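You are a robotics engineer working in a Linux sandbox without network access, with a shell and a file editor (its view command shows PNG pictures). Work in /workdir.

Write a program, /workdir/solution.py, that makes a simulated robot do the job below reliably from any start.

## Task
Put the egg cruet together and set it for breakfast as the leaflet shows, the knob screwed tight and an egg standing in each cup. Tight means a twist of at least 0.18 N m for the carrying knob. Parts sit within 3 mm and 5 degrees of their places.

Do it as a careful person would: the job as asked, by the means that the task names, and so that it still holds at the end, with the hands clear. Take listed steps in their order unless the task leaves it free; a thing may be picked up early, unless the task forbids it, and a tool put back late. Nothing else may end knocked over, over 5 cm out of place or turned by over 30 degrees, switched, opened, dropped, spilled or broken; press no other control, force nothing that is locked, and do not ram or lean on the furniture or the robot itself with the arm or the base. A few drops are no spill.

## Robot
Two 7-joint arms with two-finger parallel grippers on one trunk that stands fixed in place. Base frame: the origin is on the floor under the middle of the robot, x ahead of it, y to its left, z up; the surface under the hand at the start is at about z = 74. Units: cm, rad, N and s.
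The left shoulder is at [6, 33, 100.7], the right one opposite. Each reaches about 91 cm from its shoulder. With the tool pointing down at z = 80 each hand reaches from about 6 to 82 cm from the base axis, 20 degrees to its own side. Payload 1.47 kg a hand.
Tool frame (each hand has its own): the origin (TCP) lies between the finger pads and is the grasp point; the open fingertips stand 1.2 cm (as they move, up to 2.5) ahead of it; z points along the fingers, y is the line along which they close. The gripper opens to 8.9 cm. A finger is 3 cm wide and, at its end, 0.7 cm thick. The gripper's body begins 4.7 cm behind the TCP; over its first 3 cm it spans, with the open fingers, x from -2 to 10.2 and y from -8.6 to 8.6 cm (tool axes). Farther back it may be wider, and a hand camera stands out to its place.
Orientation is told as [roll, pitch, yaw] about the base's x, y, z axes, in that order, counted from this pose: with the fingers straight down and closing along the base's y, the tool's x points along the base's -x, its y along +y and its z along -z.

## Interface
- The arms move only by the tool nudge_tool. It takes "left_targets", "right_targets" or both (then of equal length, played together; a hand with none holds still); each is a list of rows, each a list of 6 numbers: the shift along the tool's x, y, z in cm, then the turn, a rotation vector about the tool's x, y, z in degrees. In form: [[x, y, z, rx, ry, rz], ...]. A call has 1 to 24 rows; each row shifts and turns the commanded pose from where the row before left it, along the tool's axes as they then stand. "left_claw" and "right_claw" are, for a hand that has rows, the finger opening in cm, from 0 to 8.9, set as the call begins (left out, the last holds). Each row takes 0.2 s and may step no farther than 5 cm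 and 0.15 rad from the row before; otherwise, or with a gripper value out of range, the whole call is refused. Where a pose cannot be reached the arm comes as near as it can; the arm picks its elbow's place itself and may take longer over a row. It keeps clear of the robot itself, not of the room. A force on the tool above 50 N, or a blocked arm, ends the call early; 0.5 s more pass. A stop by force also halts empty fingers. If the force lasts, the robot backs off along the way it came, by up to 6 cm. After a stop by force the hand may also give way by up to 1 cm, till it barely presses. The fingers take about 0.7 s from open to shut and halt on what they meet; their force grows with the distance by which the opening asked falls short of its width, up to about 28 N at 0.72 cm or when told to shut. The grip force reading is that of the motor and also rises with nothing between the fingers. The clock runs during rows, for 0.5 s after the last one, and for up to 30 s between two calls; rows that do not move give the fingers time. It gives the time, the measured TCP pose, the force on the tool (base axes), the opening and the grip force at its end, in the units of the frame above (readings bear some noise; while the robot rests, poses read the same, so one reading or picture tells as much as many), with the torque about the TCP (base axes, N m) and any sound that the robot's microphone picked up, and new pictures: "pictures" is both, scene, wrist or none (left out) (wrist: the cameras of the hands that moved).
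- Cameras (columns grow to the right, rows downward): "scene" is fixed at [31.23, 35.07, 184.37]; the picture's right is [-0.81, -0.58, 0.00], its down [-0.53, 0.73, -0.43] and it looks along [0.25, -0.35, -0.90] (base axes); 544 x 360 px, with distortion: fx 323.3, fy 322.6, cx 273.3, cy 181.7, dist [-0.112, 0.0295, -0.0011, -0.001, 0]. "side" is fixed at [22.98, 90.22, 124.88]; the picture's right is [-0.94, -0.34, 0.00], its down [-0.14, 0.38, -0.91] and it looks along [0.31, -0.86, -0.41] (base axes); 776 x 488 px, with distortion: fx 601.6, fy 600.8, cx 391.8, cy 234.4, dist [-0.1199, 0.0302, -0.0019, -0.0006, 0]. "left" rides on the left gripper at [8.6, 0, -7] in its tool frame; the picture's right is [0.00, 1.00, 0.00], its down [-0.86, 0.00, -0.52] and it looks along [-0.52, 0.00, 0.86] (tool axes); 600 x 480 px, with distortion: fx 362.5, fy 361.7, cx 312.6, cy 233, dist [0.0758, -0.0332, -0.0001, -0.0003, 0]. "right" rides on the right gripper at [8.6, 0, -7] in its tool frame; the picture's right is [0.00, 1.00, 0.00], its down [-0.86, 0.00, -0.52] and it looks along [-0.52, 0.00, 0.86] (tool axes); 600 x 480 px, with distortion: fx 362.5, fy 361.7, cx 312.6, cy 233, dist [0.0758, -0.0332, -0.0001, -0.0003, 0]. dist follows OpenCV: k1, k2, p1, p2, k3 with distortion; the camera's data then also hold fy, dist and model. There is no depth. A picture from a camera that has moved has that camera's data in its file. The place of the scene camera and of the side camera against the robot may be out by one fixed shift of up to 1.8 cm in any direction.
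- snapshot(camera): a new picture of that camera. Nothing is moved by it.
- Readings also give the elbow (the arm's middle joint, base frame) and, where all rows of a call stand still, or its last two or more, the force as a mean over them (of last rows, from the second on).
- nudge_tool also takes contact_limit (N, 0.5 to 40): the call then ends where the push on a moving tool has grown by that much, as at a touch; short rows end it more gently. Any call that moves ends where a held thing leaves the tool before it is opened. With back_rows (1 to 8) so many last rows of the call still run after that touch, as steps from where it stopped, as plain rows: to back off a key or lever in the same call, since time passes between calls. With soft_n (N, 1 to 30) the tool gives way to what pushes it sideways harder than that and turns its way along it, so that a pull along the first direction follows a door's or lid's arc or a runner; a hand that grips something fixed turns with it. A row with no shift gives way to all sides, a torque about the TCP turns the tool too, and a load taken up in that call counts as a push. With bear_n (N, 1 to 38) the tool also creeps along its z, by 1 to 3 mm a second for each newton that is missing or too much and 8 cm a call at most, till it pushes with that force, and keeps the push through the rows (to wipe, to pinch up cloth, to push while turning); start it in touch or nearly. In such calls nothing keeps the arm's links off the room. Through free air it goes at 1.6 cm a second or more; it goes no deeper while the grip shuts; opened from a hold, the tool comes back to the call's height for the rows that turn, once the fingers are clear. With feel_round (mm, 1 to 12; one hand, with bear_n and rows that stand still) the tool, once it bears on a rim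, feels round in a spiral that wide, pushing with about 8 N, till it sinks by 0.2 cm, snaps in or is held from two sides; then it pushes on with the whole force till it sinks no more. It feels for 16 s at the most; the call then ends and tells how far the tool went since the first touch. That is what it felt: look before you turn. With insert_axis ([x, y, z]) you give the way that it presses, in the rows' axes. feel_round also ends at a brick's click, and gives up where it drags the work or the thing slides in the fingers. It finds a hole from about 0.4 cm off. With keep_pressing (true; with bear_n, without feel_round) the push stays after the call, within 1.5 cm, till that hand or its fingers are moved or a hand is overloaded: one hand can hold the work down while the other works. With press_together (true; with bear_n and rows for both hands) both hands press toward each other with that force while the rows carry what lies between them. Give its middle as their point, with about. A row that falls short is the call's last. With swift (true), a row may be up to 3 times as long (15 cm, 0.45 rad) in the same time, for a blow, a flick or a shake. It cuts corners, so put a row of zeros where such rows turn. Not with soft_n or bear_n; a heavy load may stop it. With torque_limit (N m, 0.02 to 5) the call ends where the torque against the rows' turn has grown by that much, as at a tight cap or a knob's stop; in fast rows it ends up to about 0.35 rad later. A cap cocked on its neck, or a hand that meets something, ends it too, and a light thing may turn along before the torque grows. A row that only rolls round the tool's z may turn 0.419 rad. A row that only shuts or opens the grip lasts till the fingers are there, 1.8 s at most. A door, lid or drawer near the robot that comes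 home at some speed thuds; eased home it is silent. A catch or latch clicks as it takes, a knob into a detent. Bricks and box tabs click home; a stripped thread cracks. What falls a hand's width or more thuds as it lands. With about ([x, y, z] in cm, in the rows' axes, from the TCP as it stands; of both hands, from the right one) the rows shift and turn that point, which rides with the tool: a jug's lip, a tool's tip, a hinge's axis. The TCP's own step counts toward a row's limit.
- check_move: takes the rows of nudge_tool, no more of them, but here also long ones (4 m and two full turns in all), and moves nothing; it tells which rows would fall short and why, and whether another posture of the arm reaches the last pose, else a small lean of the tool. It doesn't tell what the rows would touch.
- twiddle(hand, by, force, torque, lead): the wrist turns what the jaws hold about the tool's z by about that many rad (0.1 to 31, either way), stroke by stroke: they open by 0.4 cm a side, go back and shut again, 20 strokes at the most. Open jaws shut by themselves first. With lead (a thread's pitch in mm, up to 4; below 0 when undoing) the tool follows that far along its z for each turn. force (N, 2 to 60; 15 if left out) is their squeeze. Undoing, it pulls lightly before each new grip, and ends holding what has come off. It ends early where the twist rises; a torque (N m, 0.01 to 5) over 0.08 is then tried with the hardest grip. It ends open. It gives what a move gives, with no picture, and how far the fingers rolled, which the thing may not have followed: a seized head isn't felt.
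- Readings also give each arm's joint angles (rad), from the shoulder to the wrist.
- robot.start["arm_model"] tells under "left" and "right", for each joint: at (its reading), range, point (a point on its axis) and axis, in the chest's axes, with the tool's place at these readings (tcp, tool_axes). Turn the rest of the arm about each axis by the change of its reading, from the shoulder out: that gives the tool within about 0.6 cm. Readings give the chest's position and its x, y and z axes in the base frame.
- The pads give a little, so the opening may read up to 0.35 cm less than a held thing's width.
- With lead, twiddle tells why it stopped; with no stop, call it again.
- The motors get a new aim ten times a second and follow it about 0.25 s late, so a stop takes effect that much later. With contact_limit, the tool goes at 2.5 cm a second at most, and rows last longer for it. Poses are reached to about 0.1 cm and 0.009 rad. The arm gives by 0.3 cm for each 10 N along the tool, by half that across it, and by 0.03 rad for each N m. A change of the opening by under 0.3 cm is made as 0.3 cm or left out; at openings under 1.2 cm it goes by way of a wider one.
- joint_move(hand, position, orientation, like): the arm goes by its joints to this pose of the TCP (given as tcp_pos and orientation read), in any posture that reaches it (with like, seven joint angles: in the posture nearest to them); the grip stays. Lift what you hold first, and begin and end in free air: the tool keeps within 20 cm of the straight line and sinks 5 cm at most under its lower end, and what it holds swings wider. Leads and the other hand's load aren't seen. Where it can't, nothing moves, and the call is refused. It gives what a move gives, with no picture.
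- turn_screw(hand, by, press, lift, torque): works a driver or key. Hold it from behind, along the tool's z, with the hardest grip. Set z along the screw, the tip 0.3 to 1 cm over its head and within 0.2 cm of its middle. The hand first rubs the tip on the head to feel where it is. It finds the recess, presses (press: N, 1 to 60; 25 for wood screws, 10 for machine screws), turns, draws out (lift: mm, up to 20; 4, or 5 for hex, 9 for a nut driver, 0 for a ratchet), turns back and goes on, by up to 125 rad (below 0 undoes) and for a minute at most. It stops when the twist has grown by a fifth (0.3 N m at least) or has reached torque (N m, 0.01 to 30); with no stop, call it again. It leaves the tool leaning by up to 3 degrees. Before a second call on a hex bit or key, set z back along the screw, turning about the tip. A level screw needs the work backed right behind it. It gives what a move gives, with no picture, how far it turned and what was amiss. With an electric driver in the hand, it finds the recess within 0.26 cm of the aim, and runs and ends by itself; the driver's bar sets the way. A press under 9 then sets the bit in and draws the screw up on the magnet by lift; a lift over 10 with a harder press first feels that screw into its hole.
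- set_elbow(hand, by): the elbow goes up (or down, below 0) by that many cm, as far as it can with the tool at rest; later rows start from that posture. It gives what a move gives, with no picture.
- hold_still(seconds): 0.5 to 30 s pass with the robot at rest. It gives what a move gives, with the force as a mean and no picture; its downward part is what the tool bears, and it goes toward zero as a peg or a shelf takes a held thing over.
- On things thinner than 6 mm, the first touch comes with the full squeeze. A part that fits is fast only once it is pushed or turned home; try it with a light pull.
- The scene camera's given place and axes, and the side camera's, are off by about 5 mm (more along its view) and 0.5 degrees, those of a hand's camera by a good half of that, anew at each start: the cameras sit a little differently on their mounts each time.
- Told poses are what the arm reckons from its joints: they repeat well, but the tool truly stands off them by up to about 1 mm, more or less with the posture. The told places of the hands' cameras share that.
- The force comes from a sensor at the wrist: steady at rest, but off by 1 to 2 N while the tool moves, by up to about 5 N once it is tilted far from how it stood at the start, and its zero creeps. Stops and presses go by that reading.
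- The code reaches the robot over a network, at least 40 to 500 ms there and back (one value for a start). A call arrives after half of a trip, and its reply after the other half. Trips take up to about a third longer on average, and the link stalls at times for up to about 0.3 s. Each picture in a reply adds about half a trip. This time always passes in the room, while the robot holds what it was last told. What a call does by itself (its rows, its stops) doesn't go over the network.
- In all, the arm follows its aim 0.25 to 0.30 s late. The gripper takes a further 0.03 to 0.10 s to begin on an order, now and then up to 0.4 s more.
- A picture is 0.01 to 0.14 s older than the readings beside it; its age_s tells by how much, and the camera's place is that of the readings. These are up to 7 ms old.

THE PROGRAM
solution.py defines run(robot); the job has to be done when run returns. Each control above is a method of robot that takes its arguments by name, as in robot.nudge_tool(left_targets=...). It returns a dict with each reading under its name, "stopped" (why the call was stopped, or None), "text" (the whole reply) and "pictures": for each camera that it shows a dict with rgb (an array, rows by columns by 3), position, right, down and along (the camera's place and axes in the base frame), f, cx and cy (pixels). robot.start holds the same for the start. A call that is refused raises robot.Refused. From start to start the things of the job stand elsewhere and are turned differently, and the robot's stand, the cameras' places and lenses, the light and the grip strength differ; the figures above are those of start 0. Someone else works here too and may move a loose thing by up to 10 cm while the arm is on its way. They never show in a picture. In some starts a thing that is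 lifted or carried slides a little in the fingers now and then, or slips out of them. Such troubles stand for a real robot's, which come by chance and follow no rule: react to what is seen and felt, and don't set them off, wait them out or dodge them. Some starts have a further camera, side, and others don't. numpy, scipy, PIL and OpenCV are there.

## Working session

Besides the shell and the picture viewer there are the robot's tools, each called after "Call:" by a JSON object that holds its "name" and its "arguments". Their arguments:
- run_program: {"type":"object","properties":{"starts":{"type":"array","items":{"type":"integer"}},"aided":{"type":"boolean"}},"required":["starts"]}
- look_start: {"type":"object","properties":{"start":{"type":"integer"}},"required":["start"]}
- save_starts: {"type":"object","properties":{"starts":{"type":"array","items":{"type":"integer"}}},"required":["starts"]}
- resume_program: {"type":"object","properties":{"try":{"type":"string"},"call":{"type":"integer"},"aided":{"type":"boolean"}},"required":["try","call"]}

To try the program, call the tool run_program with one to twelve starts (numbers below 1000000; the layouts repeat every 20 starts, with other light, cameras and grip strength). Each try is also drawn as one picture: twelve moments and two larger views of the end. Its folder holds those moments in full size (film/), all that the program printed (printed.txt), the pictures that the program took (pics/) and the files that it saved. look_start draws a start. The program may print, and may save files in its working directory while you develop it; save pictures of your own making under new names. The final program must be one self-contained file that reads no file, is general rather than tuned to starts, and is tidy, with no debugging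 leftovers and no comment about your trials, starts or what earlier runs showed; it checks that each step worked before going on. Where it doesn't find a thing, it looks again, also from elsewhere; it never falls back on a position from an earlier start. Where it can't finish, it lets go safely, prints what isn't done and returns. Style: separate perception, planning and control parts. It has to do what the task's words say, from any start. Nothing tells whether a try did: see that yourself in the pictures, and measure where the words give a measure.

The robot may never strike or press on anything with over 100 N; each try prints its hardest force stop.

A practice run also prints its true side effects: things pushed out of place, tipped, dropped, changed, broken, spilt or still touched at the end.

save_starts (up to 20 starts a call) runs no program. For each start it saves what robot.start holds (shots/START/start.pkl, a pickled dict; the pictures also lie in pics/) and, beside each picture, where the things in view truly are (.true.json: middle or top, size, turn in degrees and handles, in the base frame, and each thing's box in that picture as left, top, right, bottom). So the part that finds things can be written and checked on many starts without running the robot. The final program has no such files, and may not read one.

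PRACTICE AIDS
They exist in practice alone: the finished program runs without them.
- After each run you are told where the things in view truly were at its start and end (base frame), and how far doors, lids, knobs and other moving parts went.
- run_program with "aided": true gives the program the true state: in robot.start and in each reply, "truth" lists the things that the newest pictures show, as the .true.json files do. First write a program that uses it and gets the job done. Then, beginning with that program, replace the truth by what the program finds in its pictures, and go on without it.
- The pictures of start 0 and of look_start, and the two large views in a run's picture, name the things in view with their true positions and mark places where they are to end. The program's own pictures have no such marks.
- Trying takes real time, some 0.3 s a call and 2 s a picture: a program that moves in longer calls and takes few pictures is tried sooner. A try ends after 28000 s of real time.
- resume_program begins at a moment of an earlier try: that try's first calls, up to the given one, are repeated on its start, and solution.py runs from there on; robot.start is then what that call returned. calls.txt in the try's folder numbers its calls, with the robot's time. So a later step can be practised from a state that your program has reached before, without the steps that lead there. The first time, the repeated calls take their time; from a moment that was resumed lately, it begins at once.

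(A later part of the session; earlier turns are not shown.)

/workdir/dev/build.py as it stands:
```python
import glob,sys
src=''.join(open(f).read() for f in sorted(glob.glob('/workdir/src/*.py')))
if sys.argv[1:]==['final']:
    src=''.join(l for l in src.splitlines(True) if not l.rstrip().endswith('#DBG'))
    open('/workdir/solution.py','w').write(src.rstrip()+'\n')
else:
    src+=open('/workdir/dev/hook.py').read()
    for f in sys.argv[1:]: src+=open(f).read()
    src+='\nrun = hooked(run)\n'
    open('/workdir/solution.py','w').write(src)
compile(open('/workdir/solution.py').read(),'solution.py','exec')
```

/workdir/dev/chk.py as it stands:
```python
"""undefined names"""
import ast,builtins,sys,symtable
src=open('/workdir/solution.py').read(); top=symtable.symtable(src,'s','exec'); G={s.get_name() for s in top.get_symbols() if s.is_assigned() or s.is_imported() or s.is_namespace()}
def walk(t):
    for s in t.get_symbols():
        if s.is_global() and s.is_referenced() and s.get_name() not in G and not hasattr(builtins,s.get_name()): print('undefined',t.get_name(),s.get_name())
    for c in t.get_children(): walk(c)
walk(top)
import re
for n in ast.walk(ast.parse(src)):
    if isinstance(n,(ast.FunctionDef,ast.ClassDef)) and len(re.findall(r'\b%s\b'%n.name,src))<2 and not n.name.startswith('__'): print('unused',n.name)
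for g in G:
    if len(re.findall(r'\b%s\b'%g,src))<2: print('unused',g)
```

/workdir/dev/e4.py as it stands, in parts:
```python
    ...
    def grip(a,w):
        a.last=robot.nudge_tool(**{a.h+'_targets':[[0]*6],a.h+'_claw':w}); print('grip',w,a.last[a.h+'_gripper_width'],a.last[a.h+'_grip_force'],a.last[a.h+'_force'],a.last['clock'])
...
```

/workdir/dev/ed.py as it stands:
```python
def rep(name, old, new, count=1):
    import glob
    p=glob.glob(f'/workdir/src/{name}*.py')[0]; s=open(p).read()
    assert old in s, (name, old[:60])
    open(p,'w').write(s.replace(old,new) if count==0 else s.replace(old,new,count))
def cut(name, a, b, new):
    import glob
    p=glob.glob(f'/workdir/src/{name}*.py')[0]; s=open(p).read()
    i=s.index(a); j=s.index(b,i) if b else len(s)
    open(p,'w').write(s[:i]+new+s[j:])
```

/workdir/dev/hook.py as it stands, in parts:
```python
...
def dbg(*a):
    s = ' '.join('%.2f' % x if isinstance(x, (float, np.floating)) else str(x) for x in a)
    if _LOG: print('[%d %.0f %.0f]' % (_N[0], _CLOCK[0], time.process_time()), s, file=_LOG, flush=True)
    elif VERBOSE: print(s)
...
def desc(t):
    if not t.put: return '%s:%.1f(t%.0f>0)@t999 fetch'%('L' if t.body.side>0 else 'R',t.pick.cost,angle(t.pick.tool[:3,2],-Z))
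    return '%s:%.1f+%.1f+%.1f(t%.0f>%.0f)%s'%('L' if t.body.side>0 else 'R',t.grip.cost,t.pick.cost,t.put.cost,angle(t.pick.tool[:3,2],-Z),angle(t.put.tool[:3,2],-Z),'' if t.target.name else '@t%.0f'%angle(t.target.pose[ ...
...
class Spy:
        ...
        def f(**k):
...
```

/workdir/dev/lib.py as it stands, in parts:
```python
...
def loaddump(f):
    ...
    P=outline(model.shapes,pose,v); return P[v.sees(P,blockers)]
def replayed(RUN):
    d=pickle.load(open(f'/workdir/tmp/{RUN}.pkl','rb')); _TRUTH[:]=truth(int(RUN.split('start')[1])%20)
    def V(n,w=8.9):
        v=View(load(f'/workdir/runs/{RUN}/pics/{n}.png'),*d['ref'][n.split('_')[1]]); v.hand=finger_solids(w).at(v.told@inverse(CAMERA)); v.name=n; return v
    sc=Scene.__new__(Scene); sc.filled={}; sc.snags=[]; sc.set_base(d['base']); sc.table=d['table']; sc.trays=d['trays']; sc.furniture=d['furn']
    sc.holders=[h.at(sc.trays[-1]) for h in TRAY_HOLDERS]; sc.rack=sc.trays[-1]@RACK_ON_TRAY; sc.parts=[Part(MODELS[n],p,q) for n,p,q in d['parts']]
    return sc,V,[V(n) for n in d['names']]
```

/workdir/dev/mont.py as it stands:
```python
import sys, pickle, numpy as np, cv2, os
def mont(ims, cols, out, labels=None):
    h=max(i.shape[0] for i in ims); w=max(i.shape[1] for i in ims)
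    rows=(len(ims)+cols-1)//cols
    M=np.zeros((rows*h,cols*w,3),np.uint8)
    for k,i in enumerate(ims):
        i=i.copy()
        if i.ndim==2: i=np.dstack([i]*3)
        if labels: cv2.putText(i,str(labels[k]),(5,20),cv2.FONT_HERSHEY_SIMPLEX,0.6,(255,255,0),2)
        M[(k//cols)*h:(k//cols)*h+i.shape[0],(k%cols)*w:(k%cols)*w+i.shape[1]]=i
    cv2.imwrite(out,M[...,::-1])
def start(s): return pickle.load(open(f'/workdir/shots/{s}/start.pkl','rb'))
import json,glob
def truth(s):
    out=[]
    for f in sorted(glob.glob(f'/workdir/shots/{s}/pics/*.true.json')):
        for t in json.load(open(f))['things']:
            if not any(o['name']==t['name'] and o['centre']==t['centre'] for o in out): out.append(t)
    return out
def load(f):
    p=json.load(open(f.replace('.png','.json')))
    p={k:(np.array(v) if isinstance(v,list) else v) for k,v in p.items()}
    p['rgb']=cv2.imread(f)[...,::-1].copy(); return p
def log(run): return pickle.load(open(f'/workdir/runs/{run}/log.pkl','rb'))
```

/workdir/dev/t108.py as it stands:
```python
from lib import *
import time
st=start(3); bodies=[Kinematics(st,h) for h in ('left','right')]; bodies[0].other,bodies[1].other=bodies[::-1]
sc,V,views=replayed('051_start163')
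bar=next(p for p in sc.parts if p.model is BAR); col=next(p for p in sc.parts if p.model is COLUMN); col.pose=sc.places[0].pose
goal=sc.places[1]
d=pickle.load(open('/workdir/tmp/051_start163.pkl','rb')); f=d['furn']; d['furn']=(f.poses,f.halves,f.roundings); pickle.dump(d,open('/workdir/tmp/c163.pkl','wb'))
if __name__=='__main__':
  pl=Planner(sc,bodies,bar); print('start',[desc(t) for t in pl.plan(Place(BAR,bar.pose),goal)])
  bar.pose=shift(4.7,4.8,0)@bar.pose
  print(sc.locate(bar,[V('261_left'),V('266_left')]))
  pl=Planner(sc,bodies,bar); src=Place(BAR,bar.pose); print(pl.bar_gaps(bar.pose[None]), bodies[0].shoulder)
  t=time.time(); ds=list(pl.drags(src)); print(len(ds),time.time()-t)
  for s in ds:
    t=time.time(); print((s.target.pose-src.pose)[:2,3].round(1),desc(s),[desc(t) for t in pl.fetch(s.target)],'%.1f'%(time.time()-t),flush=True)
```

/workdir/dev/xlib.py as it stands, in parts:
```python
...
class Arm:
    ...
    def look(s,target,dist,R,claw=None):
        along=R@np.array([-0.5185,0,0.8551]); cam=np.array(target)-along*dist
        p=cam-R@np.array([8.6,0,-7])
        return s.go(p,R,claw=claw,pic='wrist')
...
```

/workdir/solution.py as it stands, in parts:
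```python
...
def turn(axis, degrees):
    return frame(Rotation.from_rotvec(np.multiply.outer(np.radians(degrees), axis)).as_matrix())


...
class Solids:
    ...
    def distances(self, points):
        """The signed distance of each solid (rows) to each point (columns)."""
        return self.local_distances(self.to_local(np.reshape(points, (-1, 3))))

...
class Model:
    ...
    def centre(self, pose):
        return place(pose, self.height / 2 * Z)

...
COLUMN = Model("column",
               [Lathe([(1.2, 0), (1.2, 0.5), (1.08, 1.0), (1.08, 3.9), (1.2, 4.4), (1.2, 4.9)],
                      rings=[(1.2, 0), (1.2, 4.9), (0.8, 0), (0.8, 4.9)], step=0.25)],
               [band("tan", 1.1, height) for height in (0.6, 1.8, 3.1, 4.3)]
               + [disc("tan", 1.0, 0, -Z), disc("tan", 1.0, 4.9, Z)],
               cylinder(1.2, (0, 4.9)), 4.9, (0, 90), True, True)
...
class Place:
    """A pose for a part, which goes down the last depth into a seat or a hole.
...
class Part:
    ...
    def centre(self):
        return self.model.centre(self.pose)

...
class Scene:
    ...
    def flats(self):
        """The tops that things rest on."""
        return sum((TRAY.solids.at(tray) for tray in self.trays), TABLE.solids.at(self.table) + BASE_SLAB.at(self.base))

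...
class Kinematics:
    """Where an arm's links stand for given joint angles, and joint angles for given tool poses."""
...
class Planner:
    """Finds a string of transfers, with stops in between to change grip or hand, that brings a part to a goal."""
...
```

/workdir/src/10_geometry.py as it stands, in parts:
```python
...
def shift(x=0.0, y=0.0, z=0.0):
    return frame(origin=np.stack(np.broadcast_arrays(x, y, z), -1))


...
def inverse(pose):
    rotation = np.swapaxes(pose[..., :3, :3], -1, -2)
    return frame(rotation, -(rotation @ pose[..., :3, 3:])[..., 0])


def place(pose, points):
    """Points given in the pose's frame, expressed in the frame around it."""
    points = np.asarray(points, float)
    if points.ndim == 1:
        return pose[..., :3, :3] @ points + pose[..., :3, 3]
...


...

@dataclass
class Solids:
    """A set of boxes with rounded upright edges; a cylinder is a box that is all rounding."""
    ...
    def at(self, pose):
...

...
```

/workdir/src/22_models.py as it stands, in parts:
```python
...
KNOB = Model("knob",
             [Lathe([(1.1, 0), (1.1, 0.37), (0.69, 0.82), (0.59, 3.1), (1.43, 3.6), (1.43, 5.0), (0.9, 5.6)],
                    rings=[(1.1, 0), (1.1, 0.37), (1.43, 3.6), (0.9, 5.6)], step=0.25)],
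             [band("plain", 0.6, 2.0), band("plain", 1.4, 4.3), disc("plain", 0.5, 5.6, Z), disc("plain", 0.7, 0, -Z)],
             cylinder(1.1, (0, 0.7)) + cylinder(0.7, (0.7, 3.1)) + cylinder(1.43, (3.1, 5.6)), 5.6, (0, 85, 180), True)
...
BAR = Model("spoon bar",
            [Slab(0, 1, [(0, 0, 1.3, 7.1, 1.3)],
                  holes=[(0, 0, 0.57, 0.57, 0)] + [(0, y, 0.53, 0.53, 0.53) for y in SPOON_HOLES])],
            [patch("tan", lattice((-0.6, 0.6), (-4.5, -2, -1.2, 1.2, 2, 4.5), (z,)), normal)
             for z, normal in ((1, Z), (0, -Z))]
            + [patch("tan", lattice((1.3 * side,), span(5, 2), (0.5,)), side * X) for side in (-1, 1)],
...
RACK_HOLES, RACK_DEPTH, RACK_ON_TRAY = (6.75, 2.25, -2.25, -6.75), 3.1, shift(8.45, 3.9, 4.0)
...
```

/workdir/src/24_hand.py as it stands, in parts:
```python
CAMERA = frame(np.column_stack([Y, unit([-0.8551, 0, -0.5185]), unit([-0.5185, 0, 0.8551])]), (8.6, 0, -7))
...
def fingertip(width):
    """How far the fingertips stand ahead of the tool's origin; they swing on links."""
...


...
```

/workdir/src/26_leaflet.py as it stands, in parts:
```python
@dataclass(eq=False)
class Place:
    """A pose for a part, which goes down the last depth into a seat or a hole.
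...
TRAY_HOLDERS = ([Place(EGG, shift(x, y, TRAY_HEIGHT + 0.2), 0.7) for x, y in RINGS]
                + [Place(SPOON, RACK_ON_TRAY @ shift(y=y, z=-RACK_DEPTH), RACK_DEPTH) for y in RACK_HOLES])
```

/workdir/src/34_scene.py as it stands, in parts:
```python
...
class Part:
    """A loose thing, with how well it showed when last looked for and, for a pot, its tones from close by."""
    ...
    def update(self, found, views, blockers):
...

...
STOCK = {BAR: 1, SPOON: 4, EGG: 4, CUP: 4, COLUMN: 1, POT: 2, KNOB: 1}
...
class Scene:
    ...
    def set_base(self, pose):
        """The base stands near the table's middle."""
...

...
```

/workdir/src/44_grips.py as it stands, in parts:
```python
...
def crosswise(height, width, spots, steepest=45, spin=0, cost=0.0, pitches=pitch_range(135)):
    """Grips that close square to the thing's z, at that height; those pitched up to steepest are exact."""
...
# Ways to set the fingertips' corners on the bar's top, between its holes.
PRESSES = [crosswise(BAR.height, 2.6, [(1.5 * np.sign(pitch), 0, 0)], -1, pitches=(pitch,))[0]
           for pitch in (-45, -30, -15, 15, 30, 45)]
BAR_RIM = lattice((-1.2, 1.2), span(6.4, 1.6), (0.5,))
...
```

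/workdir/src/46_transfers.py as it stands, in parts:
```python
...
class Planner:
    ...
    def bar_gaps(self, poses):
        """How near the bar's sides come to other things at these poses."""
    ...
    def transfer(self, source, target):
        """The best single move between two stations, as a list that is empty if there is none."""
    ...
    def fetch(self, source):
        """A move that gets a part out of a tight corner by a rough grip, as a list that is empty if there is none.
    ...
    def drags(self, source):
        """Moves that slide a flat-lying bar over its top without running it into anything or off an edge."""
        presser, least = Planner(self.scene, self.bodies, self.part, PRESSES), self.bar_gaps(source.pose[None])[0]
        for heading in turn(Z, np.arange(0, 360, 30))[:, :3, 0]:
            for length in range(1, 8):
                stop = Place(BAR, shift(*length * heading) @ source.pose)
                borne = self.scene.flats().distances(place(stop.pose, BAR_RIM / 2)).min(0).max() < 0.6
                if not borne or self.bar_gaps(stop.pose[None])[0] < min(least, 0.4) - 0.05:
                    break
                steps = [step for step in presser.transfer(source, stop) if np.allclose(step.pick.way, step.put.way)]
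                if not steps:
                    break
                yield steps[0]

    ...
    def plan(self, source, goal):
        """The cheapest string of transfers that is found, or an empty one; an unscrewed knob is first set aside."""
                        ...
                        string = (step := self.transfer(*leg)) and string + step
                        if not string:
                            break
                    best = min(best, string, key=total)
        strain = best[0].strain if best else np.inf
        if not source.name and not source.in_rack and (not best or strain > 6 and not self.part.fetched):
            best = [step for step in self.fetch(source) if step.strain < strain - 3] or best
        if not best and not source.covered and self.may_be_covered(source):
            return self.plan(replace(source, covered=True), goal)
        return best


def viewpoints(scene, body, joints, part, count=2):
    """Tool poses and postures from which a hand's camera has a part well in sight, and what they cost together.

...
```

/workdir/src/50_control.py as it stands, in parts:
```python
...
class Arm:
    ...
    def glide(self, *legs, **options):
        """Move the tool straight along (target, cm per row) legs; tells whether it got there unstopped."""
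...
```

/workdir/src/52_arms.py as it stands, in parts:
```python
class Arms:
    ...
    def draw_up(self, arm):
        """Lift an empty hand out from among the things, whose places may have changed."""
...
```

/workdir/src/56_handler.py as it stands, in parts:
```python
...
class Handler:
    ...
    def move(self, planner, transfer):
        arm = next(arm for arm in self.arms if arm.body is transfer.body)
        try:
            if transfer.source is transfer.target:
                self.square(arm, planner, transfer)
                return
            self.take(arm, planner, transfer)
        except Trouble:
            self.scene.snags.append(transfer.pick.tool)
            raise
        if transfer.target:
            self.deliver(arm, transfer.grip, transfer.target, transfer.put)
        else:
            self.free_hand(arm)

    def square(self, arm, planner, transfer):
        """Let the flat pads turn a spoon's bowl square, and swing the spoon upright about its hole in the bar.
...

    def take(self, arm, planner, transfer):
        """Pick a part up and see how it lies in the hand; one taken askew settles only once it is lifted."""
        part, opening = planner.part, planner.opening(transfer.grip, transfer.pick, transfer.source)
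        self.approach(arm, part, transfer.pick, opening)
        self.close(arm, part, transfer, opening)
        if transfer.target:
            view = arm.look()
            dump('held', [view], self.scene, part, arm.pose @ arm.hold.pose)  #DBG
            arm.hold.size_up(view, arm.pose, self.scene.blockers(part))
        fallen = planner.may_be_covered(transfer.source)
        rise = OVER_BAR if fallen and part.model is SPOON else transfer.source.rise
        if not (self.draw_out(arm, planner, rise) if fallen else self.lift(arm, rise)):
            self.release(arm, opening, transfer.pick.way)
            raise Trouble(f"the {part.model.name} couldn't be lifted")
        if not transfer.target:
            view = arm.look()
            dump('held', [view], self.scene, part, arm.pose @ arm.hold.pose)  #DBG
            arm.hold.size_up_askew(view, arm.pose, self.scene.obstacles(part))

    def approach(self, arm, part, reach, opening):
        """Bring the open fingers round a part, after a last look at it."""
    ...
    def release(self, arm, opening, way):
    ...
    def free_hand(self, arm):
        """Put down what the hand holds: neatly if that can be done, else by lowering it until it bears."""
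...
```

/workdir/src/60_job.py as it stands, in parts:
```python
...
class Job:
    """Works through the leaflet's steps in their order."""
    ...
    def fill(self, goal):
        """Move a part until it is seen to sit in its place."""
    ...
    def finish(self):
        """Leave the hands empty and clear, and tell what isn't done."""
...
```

```bash
cd /workdir/dev; cat > e73.py <<'E'
from ed import *
rep('44', '''@dataclass
class Grip:''', '''@dataclass(eq=False)
class Grip:''')
rep('46', '''            return self.plan(replace(source, covered=True), goal)
        return best
''', '''            return self.plan(replace(source, covered=True), goal)
        if not best and self.model is BAR and not source.name:
            strings = [[drag, step] for drag in self.drags(source) for step in self.fetch(drag.target)]
            return min(strings, key=total, default=[])
        return best
''')
rep('56', '''                self.square(arm, planner, transfer)
                return
''', '''                self.square(arm, planner, transfer)
                return
            if transfer.grip in PRESSES:
                self.drag(arm, planner.part, transfer)
                return
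''')
rep('56', '''    def take(self, arm, planner, transfer):''', '''    def drag(self, arm, part, transfer):
        """Press the fingertips lightly on a flat part and slide it over the top."""
        slide = transfer.target.pose @ inverse(transfer.source.pose)
        self.approach(arm, part, transfer.pick, transfer.grip.width)
        start = shift(z=-0.2) @ arm.pose
        arm.glide((start, 0.07), (slide @ start, 0.4), bear_n=8, insert_axis=(-Z @ start[:3, :3]).tolist())
        dbg('dragged', (arm.pose - start)[:3, 3], arm.force, arm.stopped)  #DBG
        part.pose = slide @ part.pose
        self.release(arm, transfer.grip.width, transfer.pick.way)

    def take(self, arm, planner, transfer):''')
E
python e73.py; cat > x9.py <<'E'
def run(robot):
    st = dict(robot.start); pics = dict(robot.snapshot(camera='left')['pictures']); pics.update(robot.snapshot(camera='right')['pictures'])
    st['pictures'] = pics; robot.start = st
    job = Job(robot); sc = job.scene
    d = pickle.load(open('/workdir/tmp/c163.pkl', 'rb')); M = {m.name: m for m in STOCK}
    sc.set_base(d['base']); sc.base_seen = True; job.arms.busy = job.arms.left
    job.arms.draw_up(job.arms.left)
    sc.table = d['table']; sc.trays = d['trays']; sc.furniture = Solids(*d['furn'])
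    sc.holders = [h.at(sc.trays[-1]) for h in TRAY_HOLDERS]; sc.rack = sc.trays[-1] @ RACK_ON_TRAY
    for a in job.arms: a.mount, a.offset = d['ref'][a.hand]; a.look()
    job.lookout.surveyed = True
    sc.filled = {g: Part(g.model, g.pose.copy(), 0.7) for g in sc.places[:1]}; sc.parts = list(sc.filled.values())
    sc.parts += [Part(M[n], shift(4.7, 4.8) @ p if n == 'spoon bar' else p, 0.7) for n, p, q in d['parts'] if n != 'column']
    sc.parts.append(Part(KNOB, shift(*next(t['centre'] for t in _TRUTH if 'knob' in t['name'])) @ shift(z=-1.4), 0.7))
    for _ in range(3):
        try: job.fill(sc.places[1]); break
        except Trouble as e:
            dbg('TROUBLE', e); print('setback', e)
            for a in job.arms:
                if a.hold: job.handler.free_hand(a)
                job.arms.draw_up(a)
    job.finish()
E
python build.py x9.py; grep -n "^def shift" -A4 ../src/10_geometry.py; python -c "
from lib import *
print([m.name for m in STOCK]); print([(t['name'],t['centre']) for t in truth(3) if 'knob' in t['name']])"
```

```text
21:def shift(x=0.0, y=0.0, z=0.0):
22-    return frame(origin=np.stack(np.broadcast_arrays(x, y, z), -1))
23-
24-
25-def turn(axis, degrees):
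['spoon bar', 'spoon', 'egg', 'cup', 'column', 'pot', 'knob']
[]
```

```bash
cd /workdir/dev; python - <<'E'
s=open('x9.py').read()
s=s.replace("shift(*next(t['centre'] for t in _TRUTH if 'knob' in t['name'])) @ shift(z=-1.4)","shift(60.5, 36.5, 74.9)")
open('x9.py','w').write(s)
E
python build.py x9.py
```

```text
(no output)
```

Call:
{"name": "resume_program", "arguments": {"try": "051_start163", "call": 183}}

```text
start 163: the program ran to its end; ended at 623 s after 61 calls; force stops 0; side effects: none; picture: runs/052_start163/film.png
truly, at the start (base frame, cm): wooden column middle [46.5, 25.0, 76.4], turned 48.0 degrees; spoon bar middle [78.5, 43.9, 74.5], turned -89.0 degrees; egg cup middle [63.2, 45.4, 77.1], turned -67.0 degrees; boiled egg middle [49.4, -29.9, 76.8], turned 75.0 degrees; egg cup middle [62.9, 21.8, 77.1], turned 28.0 degrees; boiled egg middle [48.1, -18.6, 76.2], turned 109.0 degrees; egg cup middle [73.6, 32.9, 77.1], turned -31.0 degrees; boiled egg middle [60.6, -33.1, 77.7], turned -42.0 degrees; egg cup middle [75.5, 15.1, 76.0], turned 169.0 degrees; boiled egg middle [53.2, -39.3, 77.7], turned -58.0 degrees; egg spoon middle [73.9, -15.5, 80.7], turned -90.0 degrees; egg spoon middle [73.9, -20.0, 80.7], turned -90.0 degrees; egg spoon middle [73.9, -24.5, 80.7], turned -90.0 degrees; egg spoon middle [73.9, -29.0, 80.7], turned -90.0 degrees; salt pot middle [77.5, -29.6, 77.7], turned 95.0 degrees; pepper pot middle [69.0, -23.7, 77.7], turned 31.0 degrees
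truly, at the end (base frame, cm): wooden column middle [63.4, 2.5, 78.1], turned 61.0 degrees; spoon bar middle [83.1, 49.6, 74.5], turned -89.0 degrees; egg cup middle [63.2, 45.4, 77.1], turned -67.0 degrees; boiled egg middle [49.4, -29.9, 76.8], turned 75.0 degrees; egg cup middle [62.9, 21.8, 77.1], turned 28.0 degrees; boiled egg middle [48.1, -18.6, 76.2], turned 109.0 degrees; egg cup middle [73.6, 32.9, 77.1], turned -31.0 degrees; boiled egg middle [60.6, -33.1, 77.7], turned -42.0 degrees; egg cup middle [75.5, 15.1, 76.0], turned 169.0 degrees; boiled egg middle [53.2, -39.3, 77.7], turned -58.0 degrees; egg spoon middle [73.9, -15.5, 80.7], turned -90.0 degrees; egg spoon middle [73.9, -20.0, 80.7], turned -90.0 degrees; egg spoon middle [73.9, -24.5, 80.7], turned -90.0 degrees; egg spoon middle [73.9, -29.0, 80.7], turned -90.0 degrees; salt pot middle [77.5, -29.6, 77.7], turned 95.0 degrees; pepper pot middle [69.0, -23.7, 77.7], turned 31.0 degrees
setback the fingers met something on the way to the spoon bar
setback the fingers met something on the way to the spoon bar
setback the fingers met something on the way to the spoon bar
not done: spoon bar, knob, cup 1, cup 2, cup 3, cup 4, egg 1, egg 2, egg 3, egg 4, salt pot, pepper pot, spoon 1, spoon 2, spoon 3, spoon 4
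```

```bash
cd /workdir; cat runs/052_start163/log.txt | cut -c1-220; ls runs/052_start163/pics | grep png | tr '\n' ' '
```

```text
[12 395 1] locate spoon bar [83.14 48.83 74.54] t0 h87 q 0.83 1.00 2.0 ERR [4.64 4.93 0.04] truth tilt 0
[12 395 70] plan spoon bar ['L:0.5+2.5+0.6(t15>15)@t0', 'L:5.1(t27>0)@t999 fetch']
[15 430 71] ready [ 0. -0. -0.] q 0.73 1.00 1.0 opening 2.60
[17 438 71] dragged [-4.    2.37 -0.3 ] [ 3.8 -1.4  6.6] None
[27 455 71] tipped [80.77 49.85 74.54] t0 h53 0.13 [80.67 51.2  75.29] t63 h1 0.19
[27 455 73] near [82.65 49.61 74.54] t0 h75 0.84
[27 455 73] locate spoon bar [82.65 49.61 74.54] t0 h75 q 0.84 1.00 2.0 ERR [4.15 5.71 0.04] truth tilt 0
[27 455 153] plan spoon bar ['L:0.5+2.2+0.6(t15>15)@t0', 'L:4.5(t48>0)@t999 fetch']
[30 491 153] ready [ 0.02 -0.03 -0.  ] q 0.72 1.00 1.0 opening 2.60
[31 495 153] met [0.02 0.03 0.34] [-1.7  0.1  4.2]
[32 498 153] TROUBLE the fingers met something on the way to the spoon bar
[40 515 154] locate spoon bar [82.8  49.6  74.54] t0 h88 q 0.81 1.00 2.0 ERR [4.3  5.7  0.04] truth tilt 0
[40 515 238] plan spoon bar ['L:0.5+4.8+0.6(t15>15)@t0', 'L:3.6(t36>0)@t999 fetch']
[42 548 239] ready [-0.01  0.01 -0.  ] q 0.70 1.00 1.0 opening 2.60
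[43 552 239] met [0.14 0.05 0.32] [-1.9 -0.2  2.7]
[44 554 239] TROUBLE the fingers met something on the way to the spoon bar
[52 572 239] locate spoon bar [82.97 49.68 74.54] t0 h80 q 0.81 1.00 2.0 ERR [4.47 5.78 0.04] truth tilt 0
[52 572 314] plan spoon bar ['L:0.5+7.5+0.6(t15>15)@t0', 'L:3.7(t36>0)@t999 fetch']
[54 605 314] ready [ 0.01  0.   -0.  ] q 0.74 1.00 1.0 opening 2.60
[55 609 314] met [ 0.05 -0.01  0.33] [-2.4 -0.6  3.7]
[56 611 314] TROUBLE the fingers met something on the way to the spoon bar
[61 623 314] end maxrss MB 238
220_right.png 221_left.png 222_right.png 223_left.png 224_right.png 228_left.png 233_left.png 237_left.png 245_left.png 250_left.png 254_left.png 261_left.png 265_left.png 268_left.png 275_left.png 278_left.png 281_left.png 
```

```bash
cd /workdir/dev; python - <<'E'
from mont import *
R='/workdir/runs/052_start163/pics/'
names=['233_left','237_left','245_left','250_left','254_left','268_left']
import glob
ims=[cv2.resize(load(R+n+'.png')['rgb'],(500,400)) for n in names]
mont(ims,3,'/workdir/tmp/a.png',names)
print(sorted(glob.glob('/workdir/runs/052_start163/film/*')))
E
cat > t109.py <<'E'
from t108 import *
for n in ('d015_ready','d030_ready'):
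  views,sc,part,d=loaddump(f'../runs/052_start163/{n}.pkl')
  tool=views[0].told@inverse(CAMERA)@shift(z=6)
  print(tool.round(2)); print(place(tool,np.array([(x,y,fingertip(2.6)) for x in(-1.5,1.5) for y in (-1.65,1.65)])), part.centre)
E
python t109.py
```

```text
['/workdir/runs/052_start163/film/00_0s.png', '/workdir/runs/052_start163/film/01_25s.png', '/workdir/runs/052_start163/film/02_50s.png', '/workdir/runs/052_start163/film/03_72s.png', '/workdir/runs/052_start163/film/04_95s.png', '/workdir/runs/052_start163/film/05_120s.png', '/workdir/runs/052_start163/film/06_184s.png', '/workdir/runs/052_start163/film/07_234s.png', '/workdir/runs/052_start163/film/08_291s.png', '/workdir/runs/052_start163/film/09_360s.png', '/workdir/runs/052_start163/film/10_488s.png', '/workdir/runs/052_start163/film/11_623s.png']
[[ 0.97  0.01  0.26 81.13]
 [ 0.01 -1.    0.   48.84]
 [ 0.26 -0.   -0.97 76.99]
 [ 0.    0.    0.    1.  ]]
[[80.307 50.485 74.205]
 [80.347 47.185 74.202]
 [83.204 50.52  74.984]
 [83.244 47.22  74.981]] [83.139 48.835 74.537]
[[ 0.97  0.02  0.26 80.61]
 [ 0.02 -1.    0.01 49.5 ]
 [ 0.26 -0.   -0.97 77.1 ]
 [ 0.    0.    0.    1.  ]]
[[79.782 51.144 74.309]
 [79.837 47.845 74.303]
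 [82.678 51.191 75.091]
 [82.733 47.892 75.086]] [82.654 49.606 74.538]
```

View /workdir/tmp/a.png

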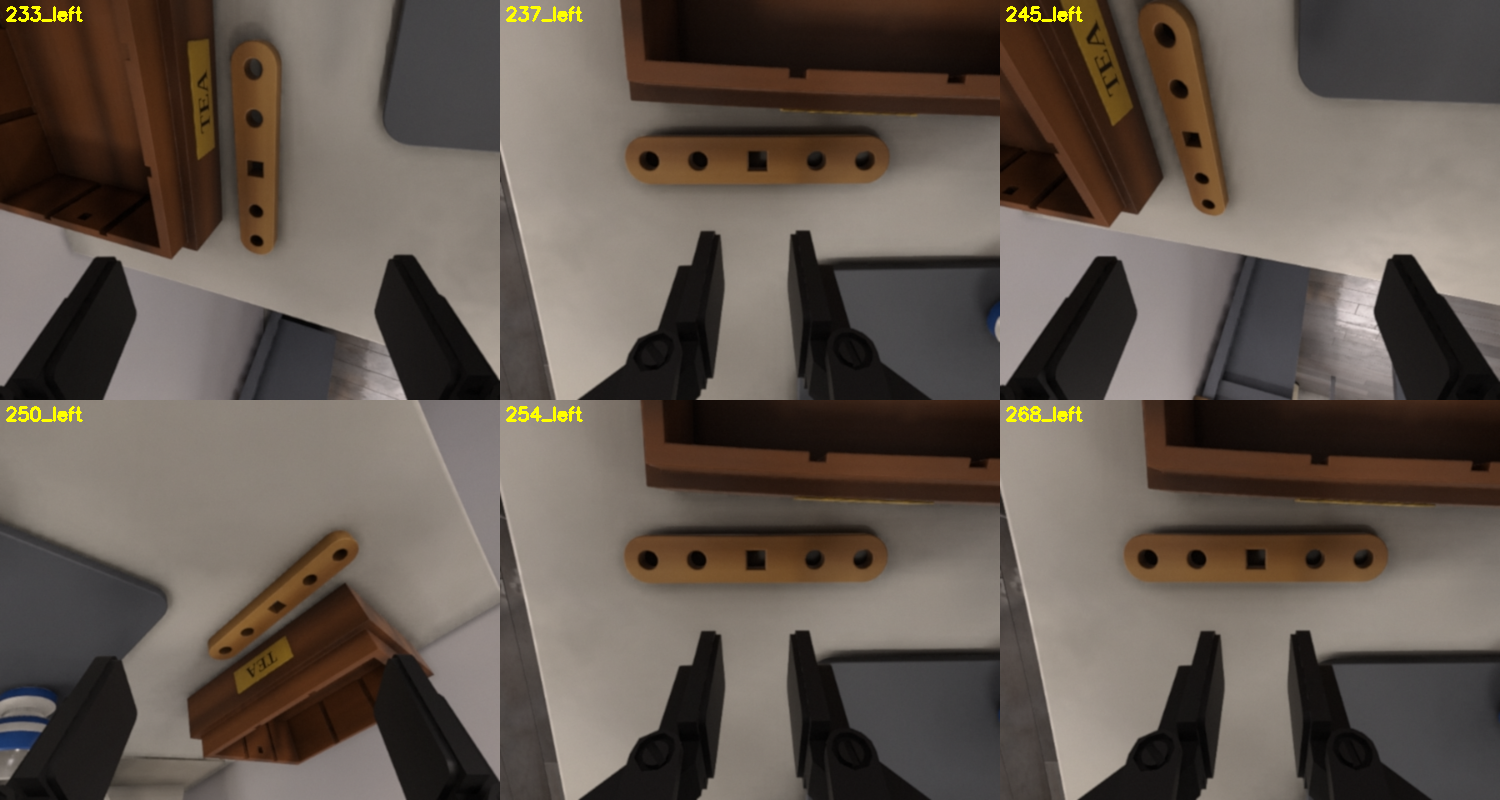

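```bash
cd /workdir/dev; cat > e74.py <<'E'
from ed import *
rep('44', "[(1.5 * np.sign(pitch), 0, 0)]", "[(-1.5 * np.sign(pitch), 0, 0)]")
rep('46', "for length in range(1, 8):", "for length in np.arange(1.4, 7.1, 1.4):")
E
python e74.py; cat > t109.py <<'E'
from t108 import *
for g in PRESSES: print(place(g.tool,np.array([(x,1.65,fingertip(2.6)) for x in(-1.5,1.5)])).round(2).tolist())
E
python t109.py; python build.py x9.py
```

```text
[[2.12, 1.65, 3.12], [0.0, 1.65, 1.0]]
[[2.6, 1.65, 2.5], [-0.0, 1.65, 1.0]]
[[2.9, 1.65, 1.78], [0.0, 1.65, 1.0]]
[[0.0, 1.65, 1.0], [-2.9, 1.65, 1.78]]
[[0.0, 1.65, 1.0], [-2.6, 1.65, 2.5]]
[[0.0, 1.65, 1.0], [-2.12, 1.65, 3.12]]
```

Call:
{"name": "resume_program", "arguments": {"try": "051_start163", "call": 183}}

```text
start 163: the program ran to its end; ended at 597 s after 90 calls; force stops 0; side effects: none; picture: runs/053_start163/film.png
truly, at the start (base frame, cm): wooden column middle [46.5, 25.0, 76.4], turned 48.0 degrees; spoon bar middle [78.5, 43.9, 74.5], turned -89.0 degrees; egg cup middle [63.2, 45.4, 77.1], turned -67.0 degrees; boiled egg middle [49.4, -29.9, 76.8], turned 75.0 degrees; egg cup middle [62.9, 21.8, 77.1], turned 28.0 degrees; boiled egg middle [48.1, -18.6, 76.2], turned 109.0 degrees; egg cup middle [73.6, 32.9, 77.1], turned -31.0 degrees; boiled egg middle [60.6, -33.1, 77.7], turned -42.0 degrees; egg cup middle [75.5, 15.1, 76.0], turned 169.0 degrees; boiled egg middle [53.2, -39.3, 77.7], turned -58.0 degrees; egg spoon middle [73.9, -15.5, 80.7], turned -90.0 degrees; egg spoon middle [73.9, -20.0, 80.7], turned -90.0 degrees; egg spoon middle [73.9, -24.5, 80.7], turned -90.0 degrees; egg spoon middle [73.9, -29.0, 80.7], turned -90.0 degrees; salt pot middle [77.5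, -29.6, 77.7], turned 95.0 degrees; pepper pot middle [69.0, -23.7, 77.7], turned 31.0 degrees
truly, at the end (base frame, cm): wooden column middle [63.4, 2.5, 78.1], turned 61.0 degrees; spoon bar middle [63.4, 2.5, 81.1], turned 90.0 degrees; egg cup middle [62.4, 45.3, 77.1], turned -65.0 degrees; boiled egg middle [49.4, -29.9, 76.8], turned 75.0 degrees; egg cup middle [62.7, 21.7, 77.1], turned 30.0 degrees; boiled egg middle [48.1, -18.6, 76.2], turned 109.0 degrees; egg cup middle [73.1, 33.1, 77.1], turned -29.0 degrees; boiled egg middle [60.6, -33.1, 77.7], turned -42.0 degrees; egg cup middle [75.5, 15.1, 76.0], turned 169.0 degrees; boiled egg middle [53.2, -39.3, 77.7], turned -58.0 degrees; egg spoon middle [73.9, -15.5, 80.7], turned -90.0 degrees; egg spoon middle [73.9, -20.0, 80.7], turned -90.0 degrees; egg spoon middle [73.9, -24.5, 80.7], turned -90.0 degrees; egg spoon middle [73.9, -29.0, 80.7], turned -90.0 degrees; salt pot middle [77.5, -29.6, 77.7], turned 95.0 degrees; pepper pot middle [69.0, -23.7, 77.7], turned 31.0 degrees
setback the fingers didn't close on the spoon bar as they should
setback the spoon bar slipped out of the fingers
not done: knob, cup 1, cup 2, cup 3, cup 4, egg 1, egg 2, egg 3, egg 4, salt pot, pepper pot, spoon 1, spoon 2, spoon 3, spoon 4
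```

```bash
cd /workdir; cat runs/053_start163/log.txt | cut -c1-220; ls runs/053_start163/pics | grep png | tr '\n' ' '
```

```text
[12 395 1] locate spoon bar [83.15 48.81 74.54] t0 h96 q 0.83 1.00 2.0 ERR [4.65 4.91 0.04] truth tilt 0
[12 395 51] plan spoon bar ['L:0.5+5.2+1.5(t45>45)@t0', 'L:5.1(t26>0)@t999 fetch']
[15 430 51] ready [-0.02  0.01 -0.  ] q 0.78 1.00 0.8 opening 2.60
[17 438 51] dragged [-4.56  2.81  0.2 ] [-0.3  0.2  8.4] None
[26 454 52] locate spoon bar [77.69 51.52 74.54] t0 h46 q 0.83 1.00 2.0 ERR [-0.81  7.62  0.04] truth tilt 0
[26 454 55] plan spoon bar ['L:5.3(t22>0)@t999 fetch']
[31 468 56] ready [-0.   -0.02 -0.  ] q 0.82 1.00 1.0 opening 6.68
[33 474 56]    >> nudge_tool stopped in row 1 (left hand): the held thing left the tool | 
[33 474 56] closed spoon bar 0.00 [-0.07  0.9  -3.65] [-0.48 -0.13 -0.75]
[33 474 56] width 0.00
[35 477 56] TROUBLE the fingers didn't close on the spoon bar as they should
[43 494 56] locate spoon bar [76.73 51.94 74.54] t0 h30 q 0.86 1.00 2.0 ERR [-1.77  8.04  0.04] truth tilt 0
[43 494 58] plan spoon bar ['L:4.2(t33>0)@t999 fetch']
[47 505 58] ready [ 0.02 -0.   -0.  ] q 0.87 0.98 0.9 opening 6.19
[49 510 58] closed spoon bar 2.72 [-2.96 -3.15 -3.04] [-0.33 -0.28 -0.43]
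[50 512 58]    >> nudge_tool stopped in row 5 (left hand): the held thing left the tool | 
[50 512 58] SLIP 2.72 0.00 [76.48 51.69 77.91]
[50 512 58] TROUBLE the spoon bar slipped out of the fingers
[58 530 59] locate spoon bar [75.57 52.2  74.54] t0 h63 q 0.87 1.00 2.0 ERR [-2.93  8.3   0.04] truth tilt 0
[58 530 60] plan spoon bar ['L:1.5+14.6+1.4(t10>10)']
[62 541 61] ready [-0.01 -0.02 -0.  ] q 0.80 0.68 1.0 opening 5.00
[64 546 61] closed spoon bar 2.56 [ 0.04  0.34 -0.52] [-0.02 -0.02 -0.03]
[65 547 61] held 2.56 [ 0.09 -0.01 -0.02] q 0.83 0.28 0.8 ERR [-2.85  8.21  0.06] truth tilt 0
[70 559 61] follow spoon bar [ 0.02 -0.01  0.02  0.02 -0.    0.02] [ 0.35 -0.19 -0.03] q 0.76 0.84 still 0.71 was 0.84 
[70 559 61] aim ERR [-15.14 -41.22  11.59] truth tilt 0
[70 559 61] base [-0.02  0.  ] 0.03 q 0.96 0.50
[70 559 61] drift base [ 0. -0.  0.] q 0.96 0.50
[72 566 61]    >> nudge_tool stopped in row 23 (left hand): touch | 
[72 566 61] lowered [0.02 0.02 0.  ] [-0.5  0.2 -0.1] 2.56
[77 574 61] no route left [ 0.46  0.33 -0.02  1.89  0.21  0.61  1.87] [ 0.57  0.35 -0.02  1.85 -0.29  0.67 -1.59] [59.59  2.63 91.45]
[77 574 61] tour there is no clear way
[86 590 62] locate spoon bar [63.41  2.65 81.11] t0 h-60 q 0.80 1.00 2.0 ERR [-15.09 -41.25   6.61] truth tilt 0
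[86 590 62] base [0.04 0.  ] -0.06 q 0.97 1.34
[86 590 62] drift base [ 0. -0.  0.] q 0.97 1.35
[86 590 62] deviation spoon bar [0.03 0.04 0.37] [ 0.02  0.03 -0.  ]
[90 597 62] end maxrss MB 250
221_right.png 222_left.png 223_right.png 224_left.png 225_right.png 228_left.png 233_left.png 238_left.png 245_left.png 250_left.png 255_left.png 264_left.png 268_left.png 273_left.png 280_left.png 285_left.png 289_left.png 292_left.png 298_left.png 305_left.png 310_right.png 315_right.png 
```

```bash
cd /workdir/dev; cat > e75.py <<'E'
from ed import *
rep('56', "self.release(arm, transfer.grip.width, transfer.pick.way)", "self.release(arm, transfer.grip.width, transfer.target.rise * Z)")
rep('46', """            strings = [[drag, step] for drag in self.drags(source) for step in self.fetch(drag.target)]
""", """            strings = [[drag, step] for drag in self.drags(source)
                       for step in self.transfer(drag.target, goal) + self.fetch(drag.target)]
""")
E
python e75.py; python build.py final; awk 'length>120' ../solution.py; python chk.py; ls ../tmp/*start*.pkl | tr '\n' ' '; grep -l "uniform" t*.py | tr '\n' ' '
cat > t110.py <<'E'
from lib import *
import time, lib, sys
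from multiprocessing import Pool
def one(RUN):
    lib.VERBOSE=False; S=int(RUN.split('start')[1])%20
    st=start(S); bodies=[Kinematics(st,h) for h in ('left','right')]; bodies[0].other,bodies[1].other=bodies[::-1]
    sc,V,views=replayed(RUN); rng=np.random.default_rng(S); out=[]
    bar=next((p for p in sc.parts if p.model is BAR),None)
    if not bar: return RUN,'no bar'
    for p in sc.parts:
        if p.model is COLUMN: p.pose=sc.places[0].pose
    home=bar.pose.copy(); t0=time.time(); n=0
    for _ in range(200):
        if n>=8 or time.time()-t0>25: break
        a=rng.uniform(0,360); bar.pose=shift(*rng.uniform(4,10)*turn(Z,a)[:3,0])@home
        pl=Planner(sc,bodies,bar)
        if pl.bar_gaps(bar.pose[None])[0]<0.35 or sc.flats().distances(place(bar.pose,BAR_RIM/2)).min(0).max()>0.7: continue
        n+=1; t=time.time(); plan=pl.plan(Place(BAR,bar.pose),sc.places[1])
        out.append('.' if plan and plan[0].target and plan[0].grip not in PRESSES else '%s %s %.0fs'%(bar.centre[:2].round(),[desc(s) for s in plan],time.time()-t))
    return RUN,BAR.centre(home).round(),' '.join(out)
if __name__=='__main__':
    runs={int(f.split('start')[1][:-4])%20:os.path.basename(f)[:-4] for f in sorted(glob.glob('../tmp/0*start*.pkl'))}
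    with Pool(2) as p:
        for r in p.imap_unordered(one,list(runs.values())): print(*r,flush=True)
E
OMP_NUM_THREADS=1 OPENBLAS_NUM_THREADS=1 timeout 330 python t110.py
```

```text
../tmp/018_start1.pkl ../tmp/018_start10.pkl ../tmp/018_start11.pkl ../tmp/018_start14.pkl ../tmp/018_start16.pkl ../tmp/018_start17.pkl ../tmp/018_start19.pkl ../tmp/018_start3.pkl ../tmp/018_start4.pkl ../tmp/018_start6.pkl ../tmp/018_start7.pkl ../tmp/018_start9.pkl ../tmp/019_start10.pkl ../tmp/019_start11.pkl ../tmp/019_start16.pkl ../tmp/019_start17.pkl ../tmp/019_start7.pkl ../tmp/020_start10.pkl ../tmp/020_start12.pkl ../tmp/020_start19.pkl ../tmp/020_start5.pkl ../tmp/020_start8.pkl ../tmp/020_start9.pkl ../tmp/021_start12.pkl ../tmp/021_start40.pkl ../tmp/021_start42.pkl ../tmp/021_start53.pkl ../tmp/021_start55.pkl ../tmp/021_start58.pkl ../tmp/022_start60.pkl ../tmp/022_start62.pkl ../tmp/022_start69.pkl ../tmp/022_start71.pkl ../tmp/022_start73.pkl ../tmp/022_start75.pkl ../tmp/023_start71.pkl ../tmp/024_start83.pkl ../tmp/024_start85.pkl ../tmp/024_start87.pkl ../tmp/024_start94.pkl ../tmp/024_start96.pkl ../tmp/024_start97.pkl ../tmp/025_start84.pkl ../tmp/025_start88.pkl ../tmp/025_start89.pkl ../tmp/025_start92.pkl ../tmp/025_start98.pkl ../tmp/025_start99.pkl ../tmp/026_start100.pkl ../tmp/026_start101.pkl ../tmp/026_start102.pkl ../tmp/026_start106.pkl ../tmp/026_start118.pkl ../tmp/027_start103.pkl ../tmp/027_start111.pkl ../tmp/029_start126.pkl ../tmp/029_start127.pkl ../tmp/029_start128.pkl ../tmp/029_start129.pkl ../tmp/029_start131.pkl ../tmp/030_start132.pkl ../tmp/030_start133.pkl ../tmp/030_start134.pkl ../tmp/030_start135.pkl ../tmp/030_start136.pkl ../tmp/030_start137.pkl ../tmp/032_start120.pkl ../tmp/032_start121.pkl ../tmp/032_start122.pkl ../tmp/032_start123.pkl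 ../tmp/032_start138.pkl ../tmp/032_start139.pkl ../tmp/045_start141.pkl ../tmp/045_start142.pkl ../tmp/045_start146.pkl ../tmp/045_start149.pkl ../tmp/045_start152.pkl ../tmp/051_start163.pkl t107.py t12.py t26.py t32.py multiprocessing.pool.RemoteTraceback: 
"""
Traceback (most recent call last):
  File "/workdir/dev/t110.py", line 7, in one
    sc,V,views=replayed(RUN); rng=np.random.default_rng(S); out=[]
               ~~~~~~~~^^^^^
  File "/workdir/dev/lib.py", line 57, in replayed
    return sc,V,[V(n) for n in d['names']]
                 ~^^^
  File "/workdir/dev/lib.py", line 54, in V
    v=View(load(f'/workdir/runs/{RUN}/pics/{n}.png'),*d['ref'][n.split('_')[1]]); v.hand=finger_solids(w).at(v.told@inverse(CAMERA)); v.name=n; return v
           ~~~~^^^^^^^^^^^^^^^^^^^^^^^^^^^^^^^^^^^^^
  File "/workdir/dev/mont.py", line 21, in load
    p=json.load(open(f.replace('.png','.json')))
                ~~~~^^^^^^^^^^^^^^^^^^^^^^^^^^^
FileNotFoundError: [Errno 2] No such file or directory: '/workdir/runs/020_start10/pics/015_left.json'
"""

The above exception was the direct cause of the following exception:

Traceback (most recent call last):
  File "/workdir/dev/t110.py", line 24, in <module>
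    for r in p.imap_unordered(one,list(runs.values())): print(*r,flush=True)
             ~~~~~~~~~~~~~~~~^^^^^^^^^^^^^^^^^^^^^^^^^
FileNotFoundError: [Errno 2] No such file or directory: '/workdir/runs/020_start10/pics/015_left.json'
```

```bash
cd /workdir/dev; sed -i 's/^def replayed(RUN):/def replayed(RUN,pictures=True):/; s/return sc,V,\[V(n) for n in d\[.names.\]\]/return sc,V,[V(n) for n in d["names"] if pictures]/' lib.py; sed -i 's/replayed(RUN)/replayed(RUN,False)/' t110.py; OMP_NUM_THREADS=1 OPENBLAS_NUM_THREADS=1 timeout 330 python t110.py
```

```text
045_start141 [78. 37. 75.] . . . . . . . .
029_start131 [72. 51. 75.] 
030_start134 [72. 32. 75.] . . . . . . . .
030_start136 [77. 35. 75.] . . . . . . . .
030_start137 [79. 46. 75.] . . . . . . . .
032_start139 [78. 33. 75.] . . . . . . . .
020_start10 [73. 49. 75.] [72. 40.] ['L:6.1(t12>0)@t999 fetch'] 3s [72. 44.] ['L:6.5(t13>0)@t999 fetch'] 3s [72. 41.] ['L:6.0(t15>0)@t999 fetch'] 3s [72. 42.] ['L:5.7(t18>0)@t999 fetch'] 3s
025_start84 [74. 42. 75.] [78. 41.] ['L:3.5(t37>0)@t999 fetch'] 4s . [79. 37.] ['L:4.1(t31>0)@t999 fetch'] 3s [79. 38.] ['L:4.3(t35>0)@t999 fetch'] 3s . [78. 38.] ['L:3.7(t5>0)@t999 fetch'] 5s . .
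045_start146 [77. 41. 75.] . . . . . . . .
029_start127 [72. 46. 75.] . . . . . . . .
045_start149 [54. 19. 75.] . . . . . . . .
045_start152 [76. 34. 75.] [78. 38.] ['L:3.5(t5>0)@t999 fetch'] 5s . . . . . . .
024_start85 [72. 34. 75.] . . . . . . . .
029_start128 [72. 34. 75.] . . . . . . . .
032_start120 [76. 34. 75.] . . [78. 30.] ['L:3.1(t5>0)@t999 fetch'] 4s [79. 31.] ['L:4.9(t29>0)@t999 fetch'] 3s . . . .
045_start142 [72. 32. 76.] . . . . . . . .
030_start133 [69. 22. 75.] . . . [69. 31.] ['L:2.6(t1>0)@t999 fetch'] 4s . . . .
030_start135 [73. 27. 75.] . . . . . . . .
032_start138 [70. 31. 75.] . . . . . . . .
051_start163 [78. 44. 75.] [83. 47.] [] 2s [81. 37.] ['L:8.3(t30>0)@t999 fetch'] 2s [81. 52.] ['L:9.4(t37>0)@t999 fetch'] 2s [82. 37.] ['L:0.5+4.3+0.4(t30>30)@t0', 'L:7.5(t32>0)@t999 fetch'] 53s
```

```bash
cd /workdir/dev; cat > t111.py <<'E'
from t108 import *
import lib
home=bar.pose.copy()
def presses(offs,pitches):
    return [Grip(shift(x=o*np.sign(pitch))@crosswise(BAR.height, 2.6, [(-1.5 * np.sign(pitch), 0, 0)], -1, pitches=(pitch,))[0].tool,2.6,2*o,False) for pitch in pitches for o in offs]
for name,P in (('now',PRESSES),('60',presses((0,),(-60,-45,-30,30,45,60))),('off',presses((0,0.4),(-45,-30,30,45))),('both',presses((0,0.4),(-60,-45,-30,30,45,60)))):
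  lib.PRESSES=P; row=[]
  for x,y in ((82.5,47),(83,47),(83.4,47),(83.7,49),(82.5,42),(83,42),(82.8,37),(83.5,53)):
    bar.pose=shift(x-78.5,y-43.9,0)@home
    pl=Planner(sc,bodies,bar); src=Place(BAR,bar.pose); ds=list(pl.drags(src))
    row.append('%.2f:%d(%s)'%(pl.bar_gaps(bar.pose[None])[0],len(ds),'%.1f'%ds[0].strain if ds else ''))
  print(name,row)
E
python t111.py
```

```text
now ['0.48:30(2.7)', '0.48:27(5.0)', '0.45:0()', '0.23:0()', '0.49:25(3.2)', '0.49:0()', '0.49:14(5.6)', '0.48:0()']
60 ['0.48:30(2.2)', '0.48:27(4.5)', '0.45:10(5.4)', '0.23:17(4.4)', '0.49:27(2.6)', '0.49:3(2.5)', '0.49:14(5.1)', '0.48:29(2.6)']
off ['0.48:31(2.3)', '0.48:29(3.3)', '0.45:28(5.3)', '0.23:0()', '0.49:30(2.4)', '0.49:26(3.9)', '0.49:15(3.7)', '0.48:32(4.8)']
both ['0.48:31(2.3)', '0.48:29(3.3)', '0.45:28(5.4)', '0.23:17(3.2)', '0.49:30(2.4)', '0.49:26(3.9)', '0.49:15(3.7)', '0.48:32(2.3)']
```

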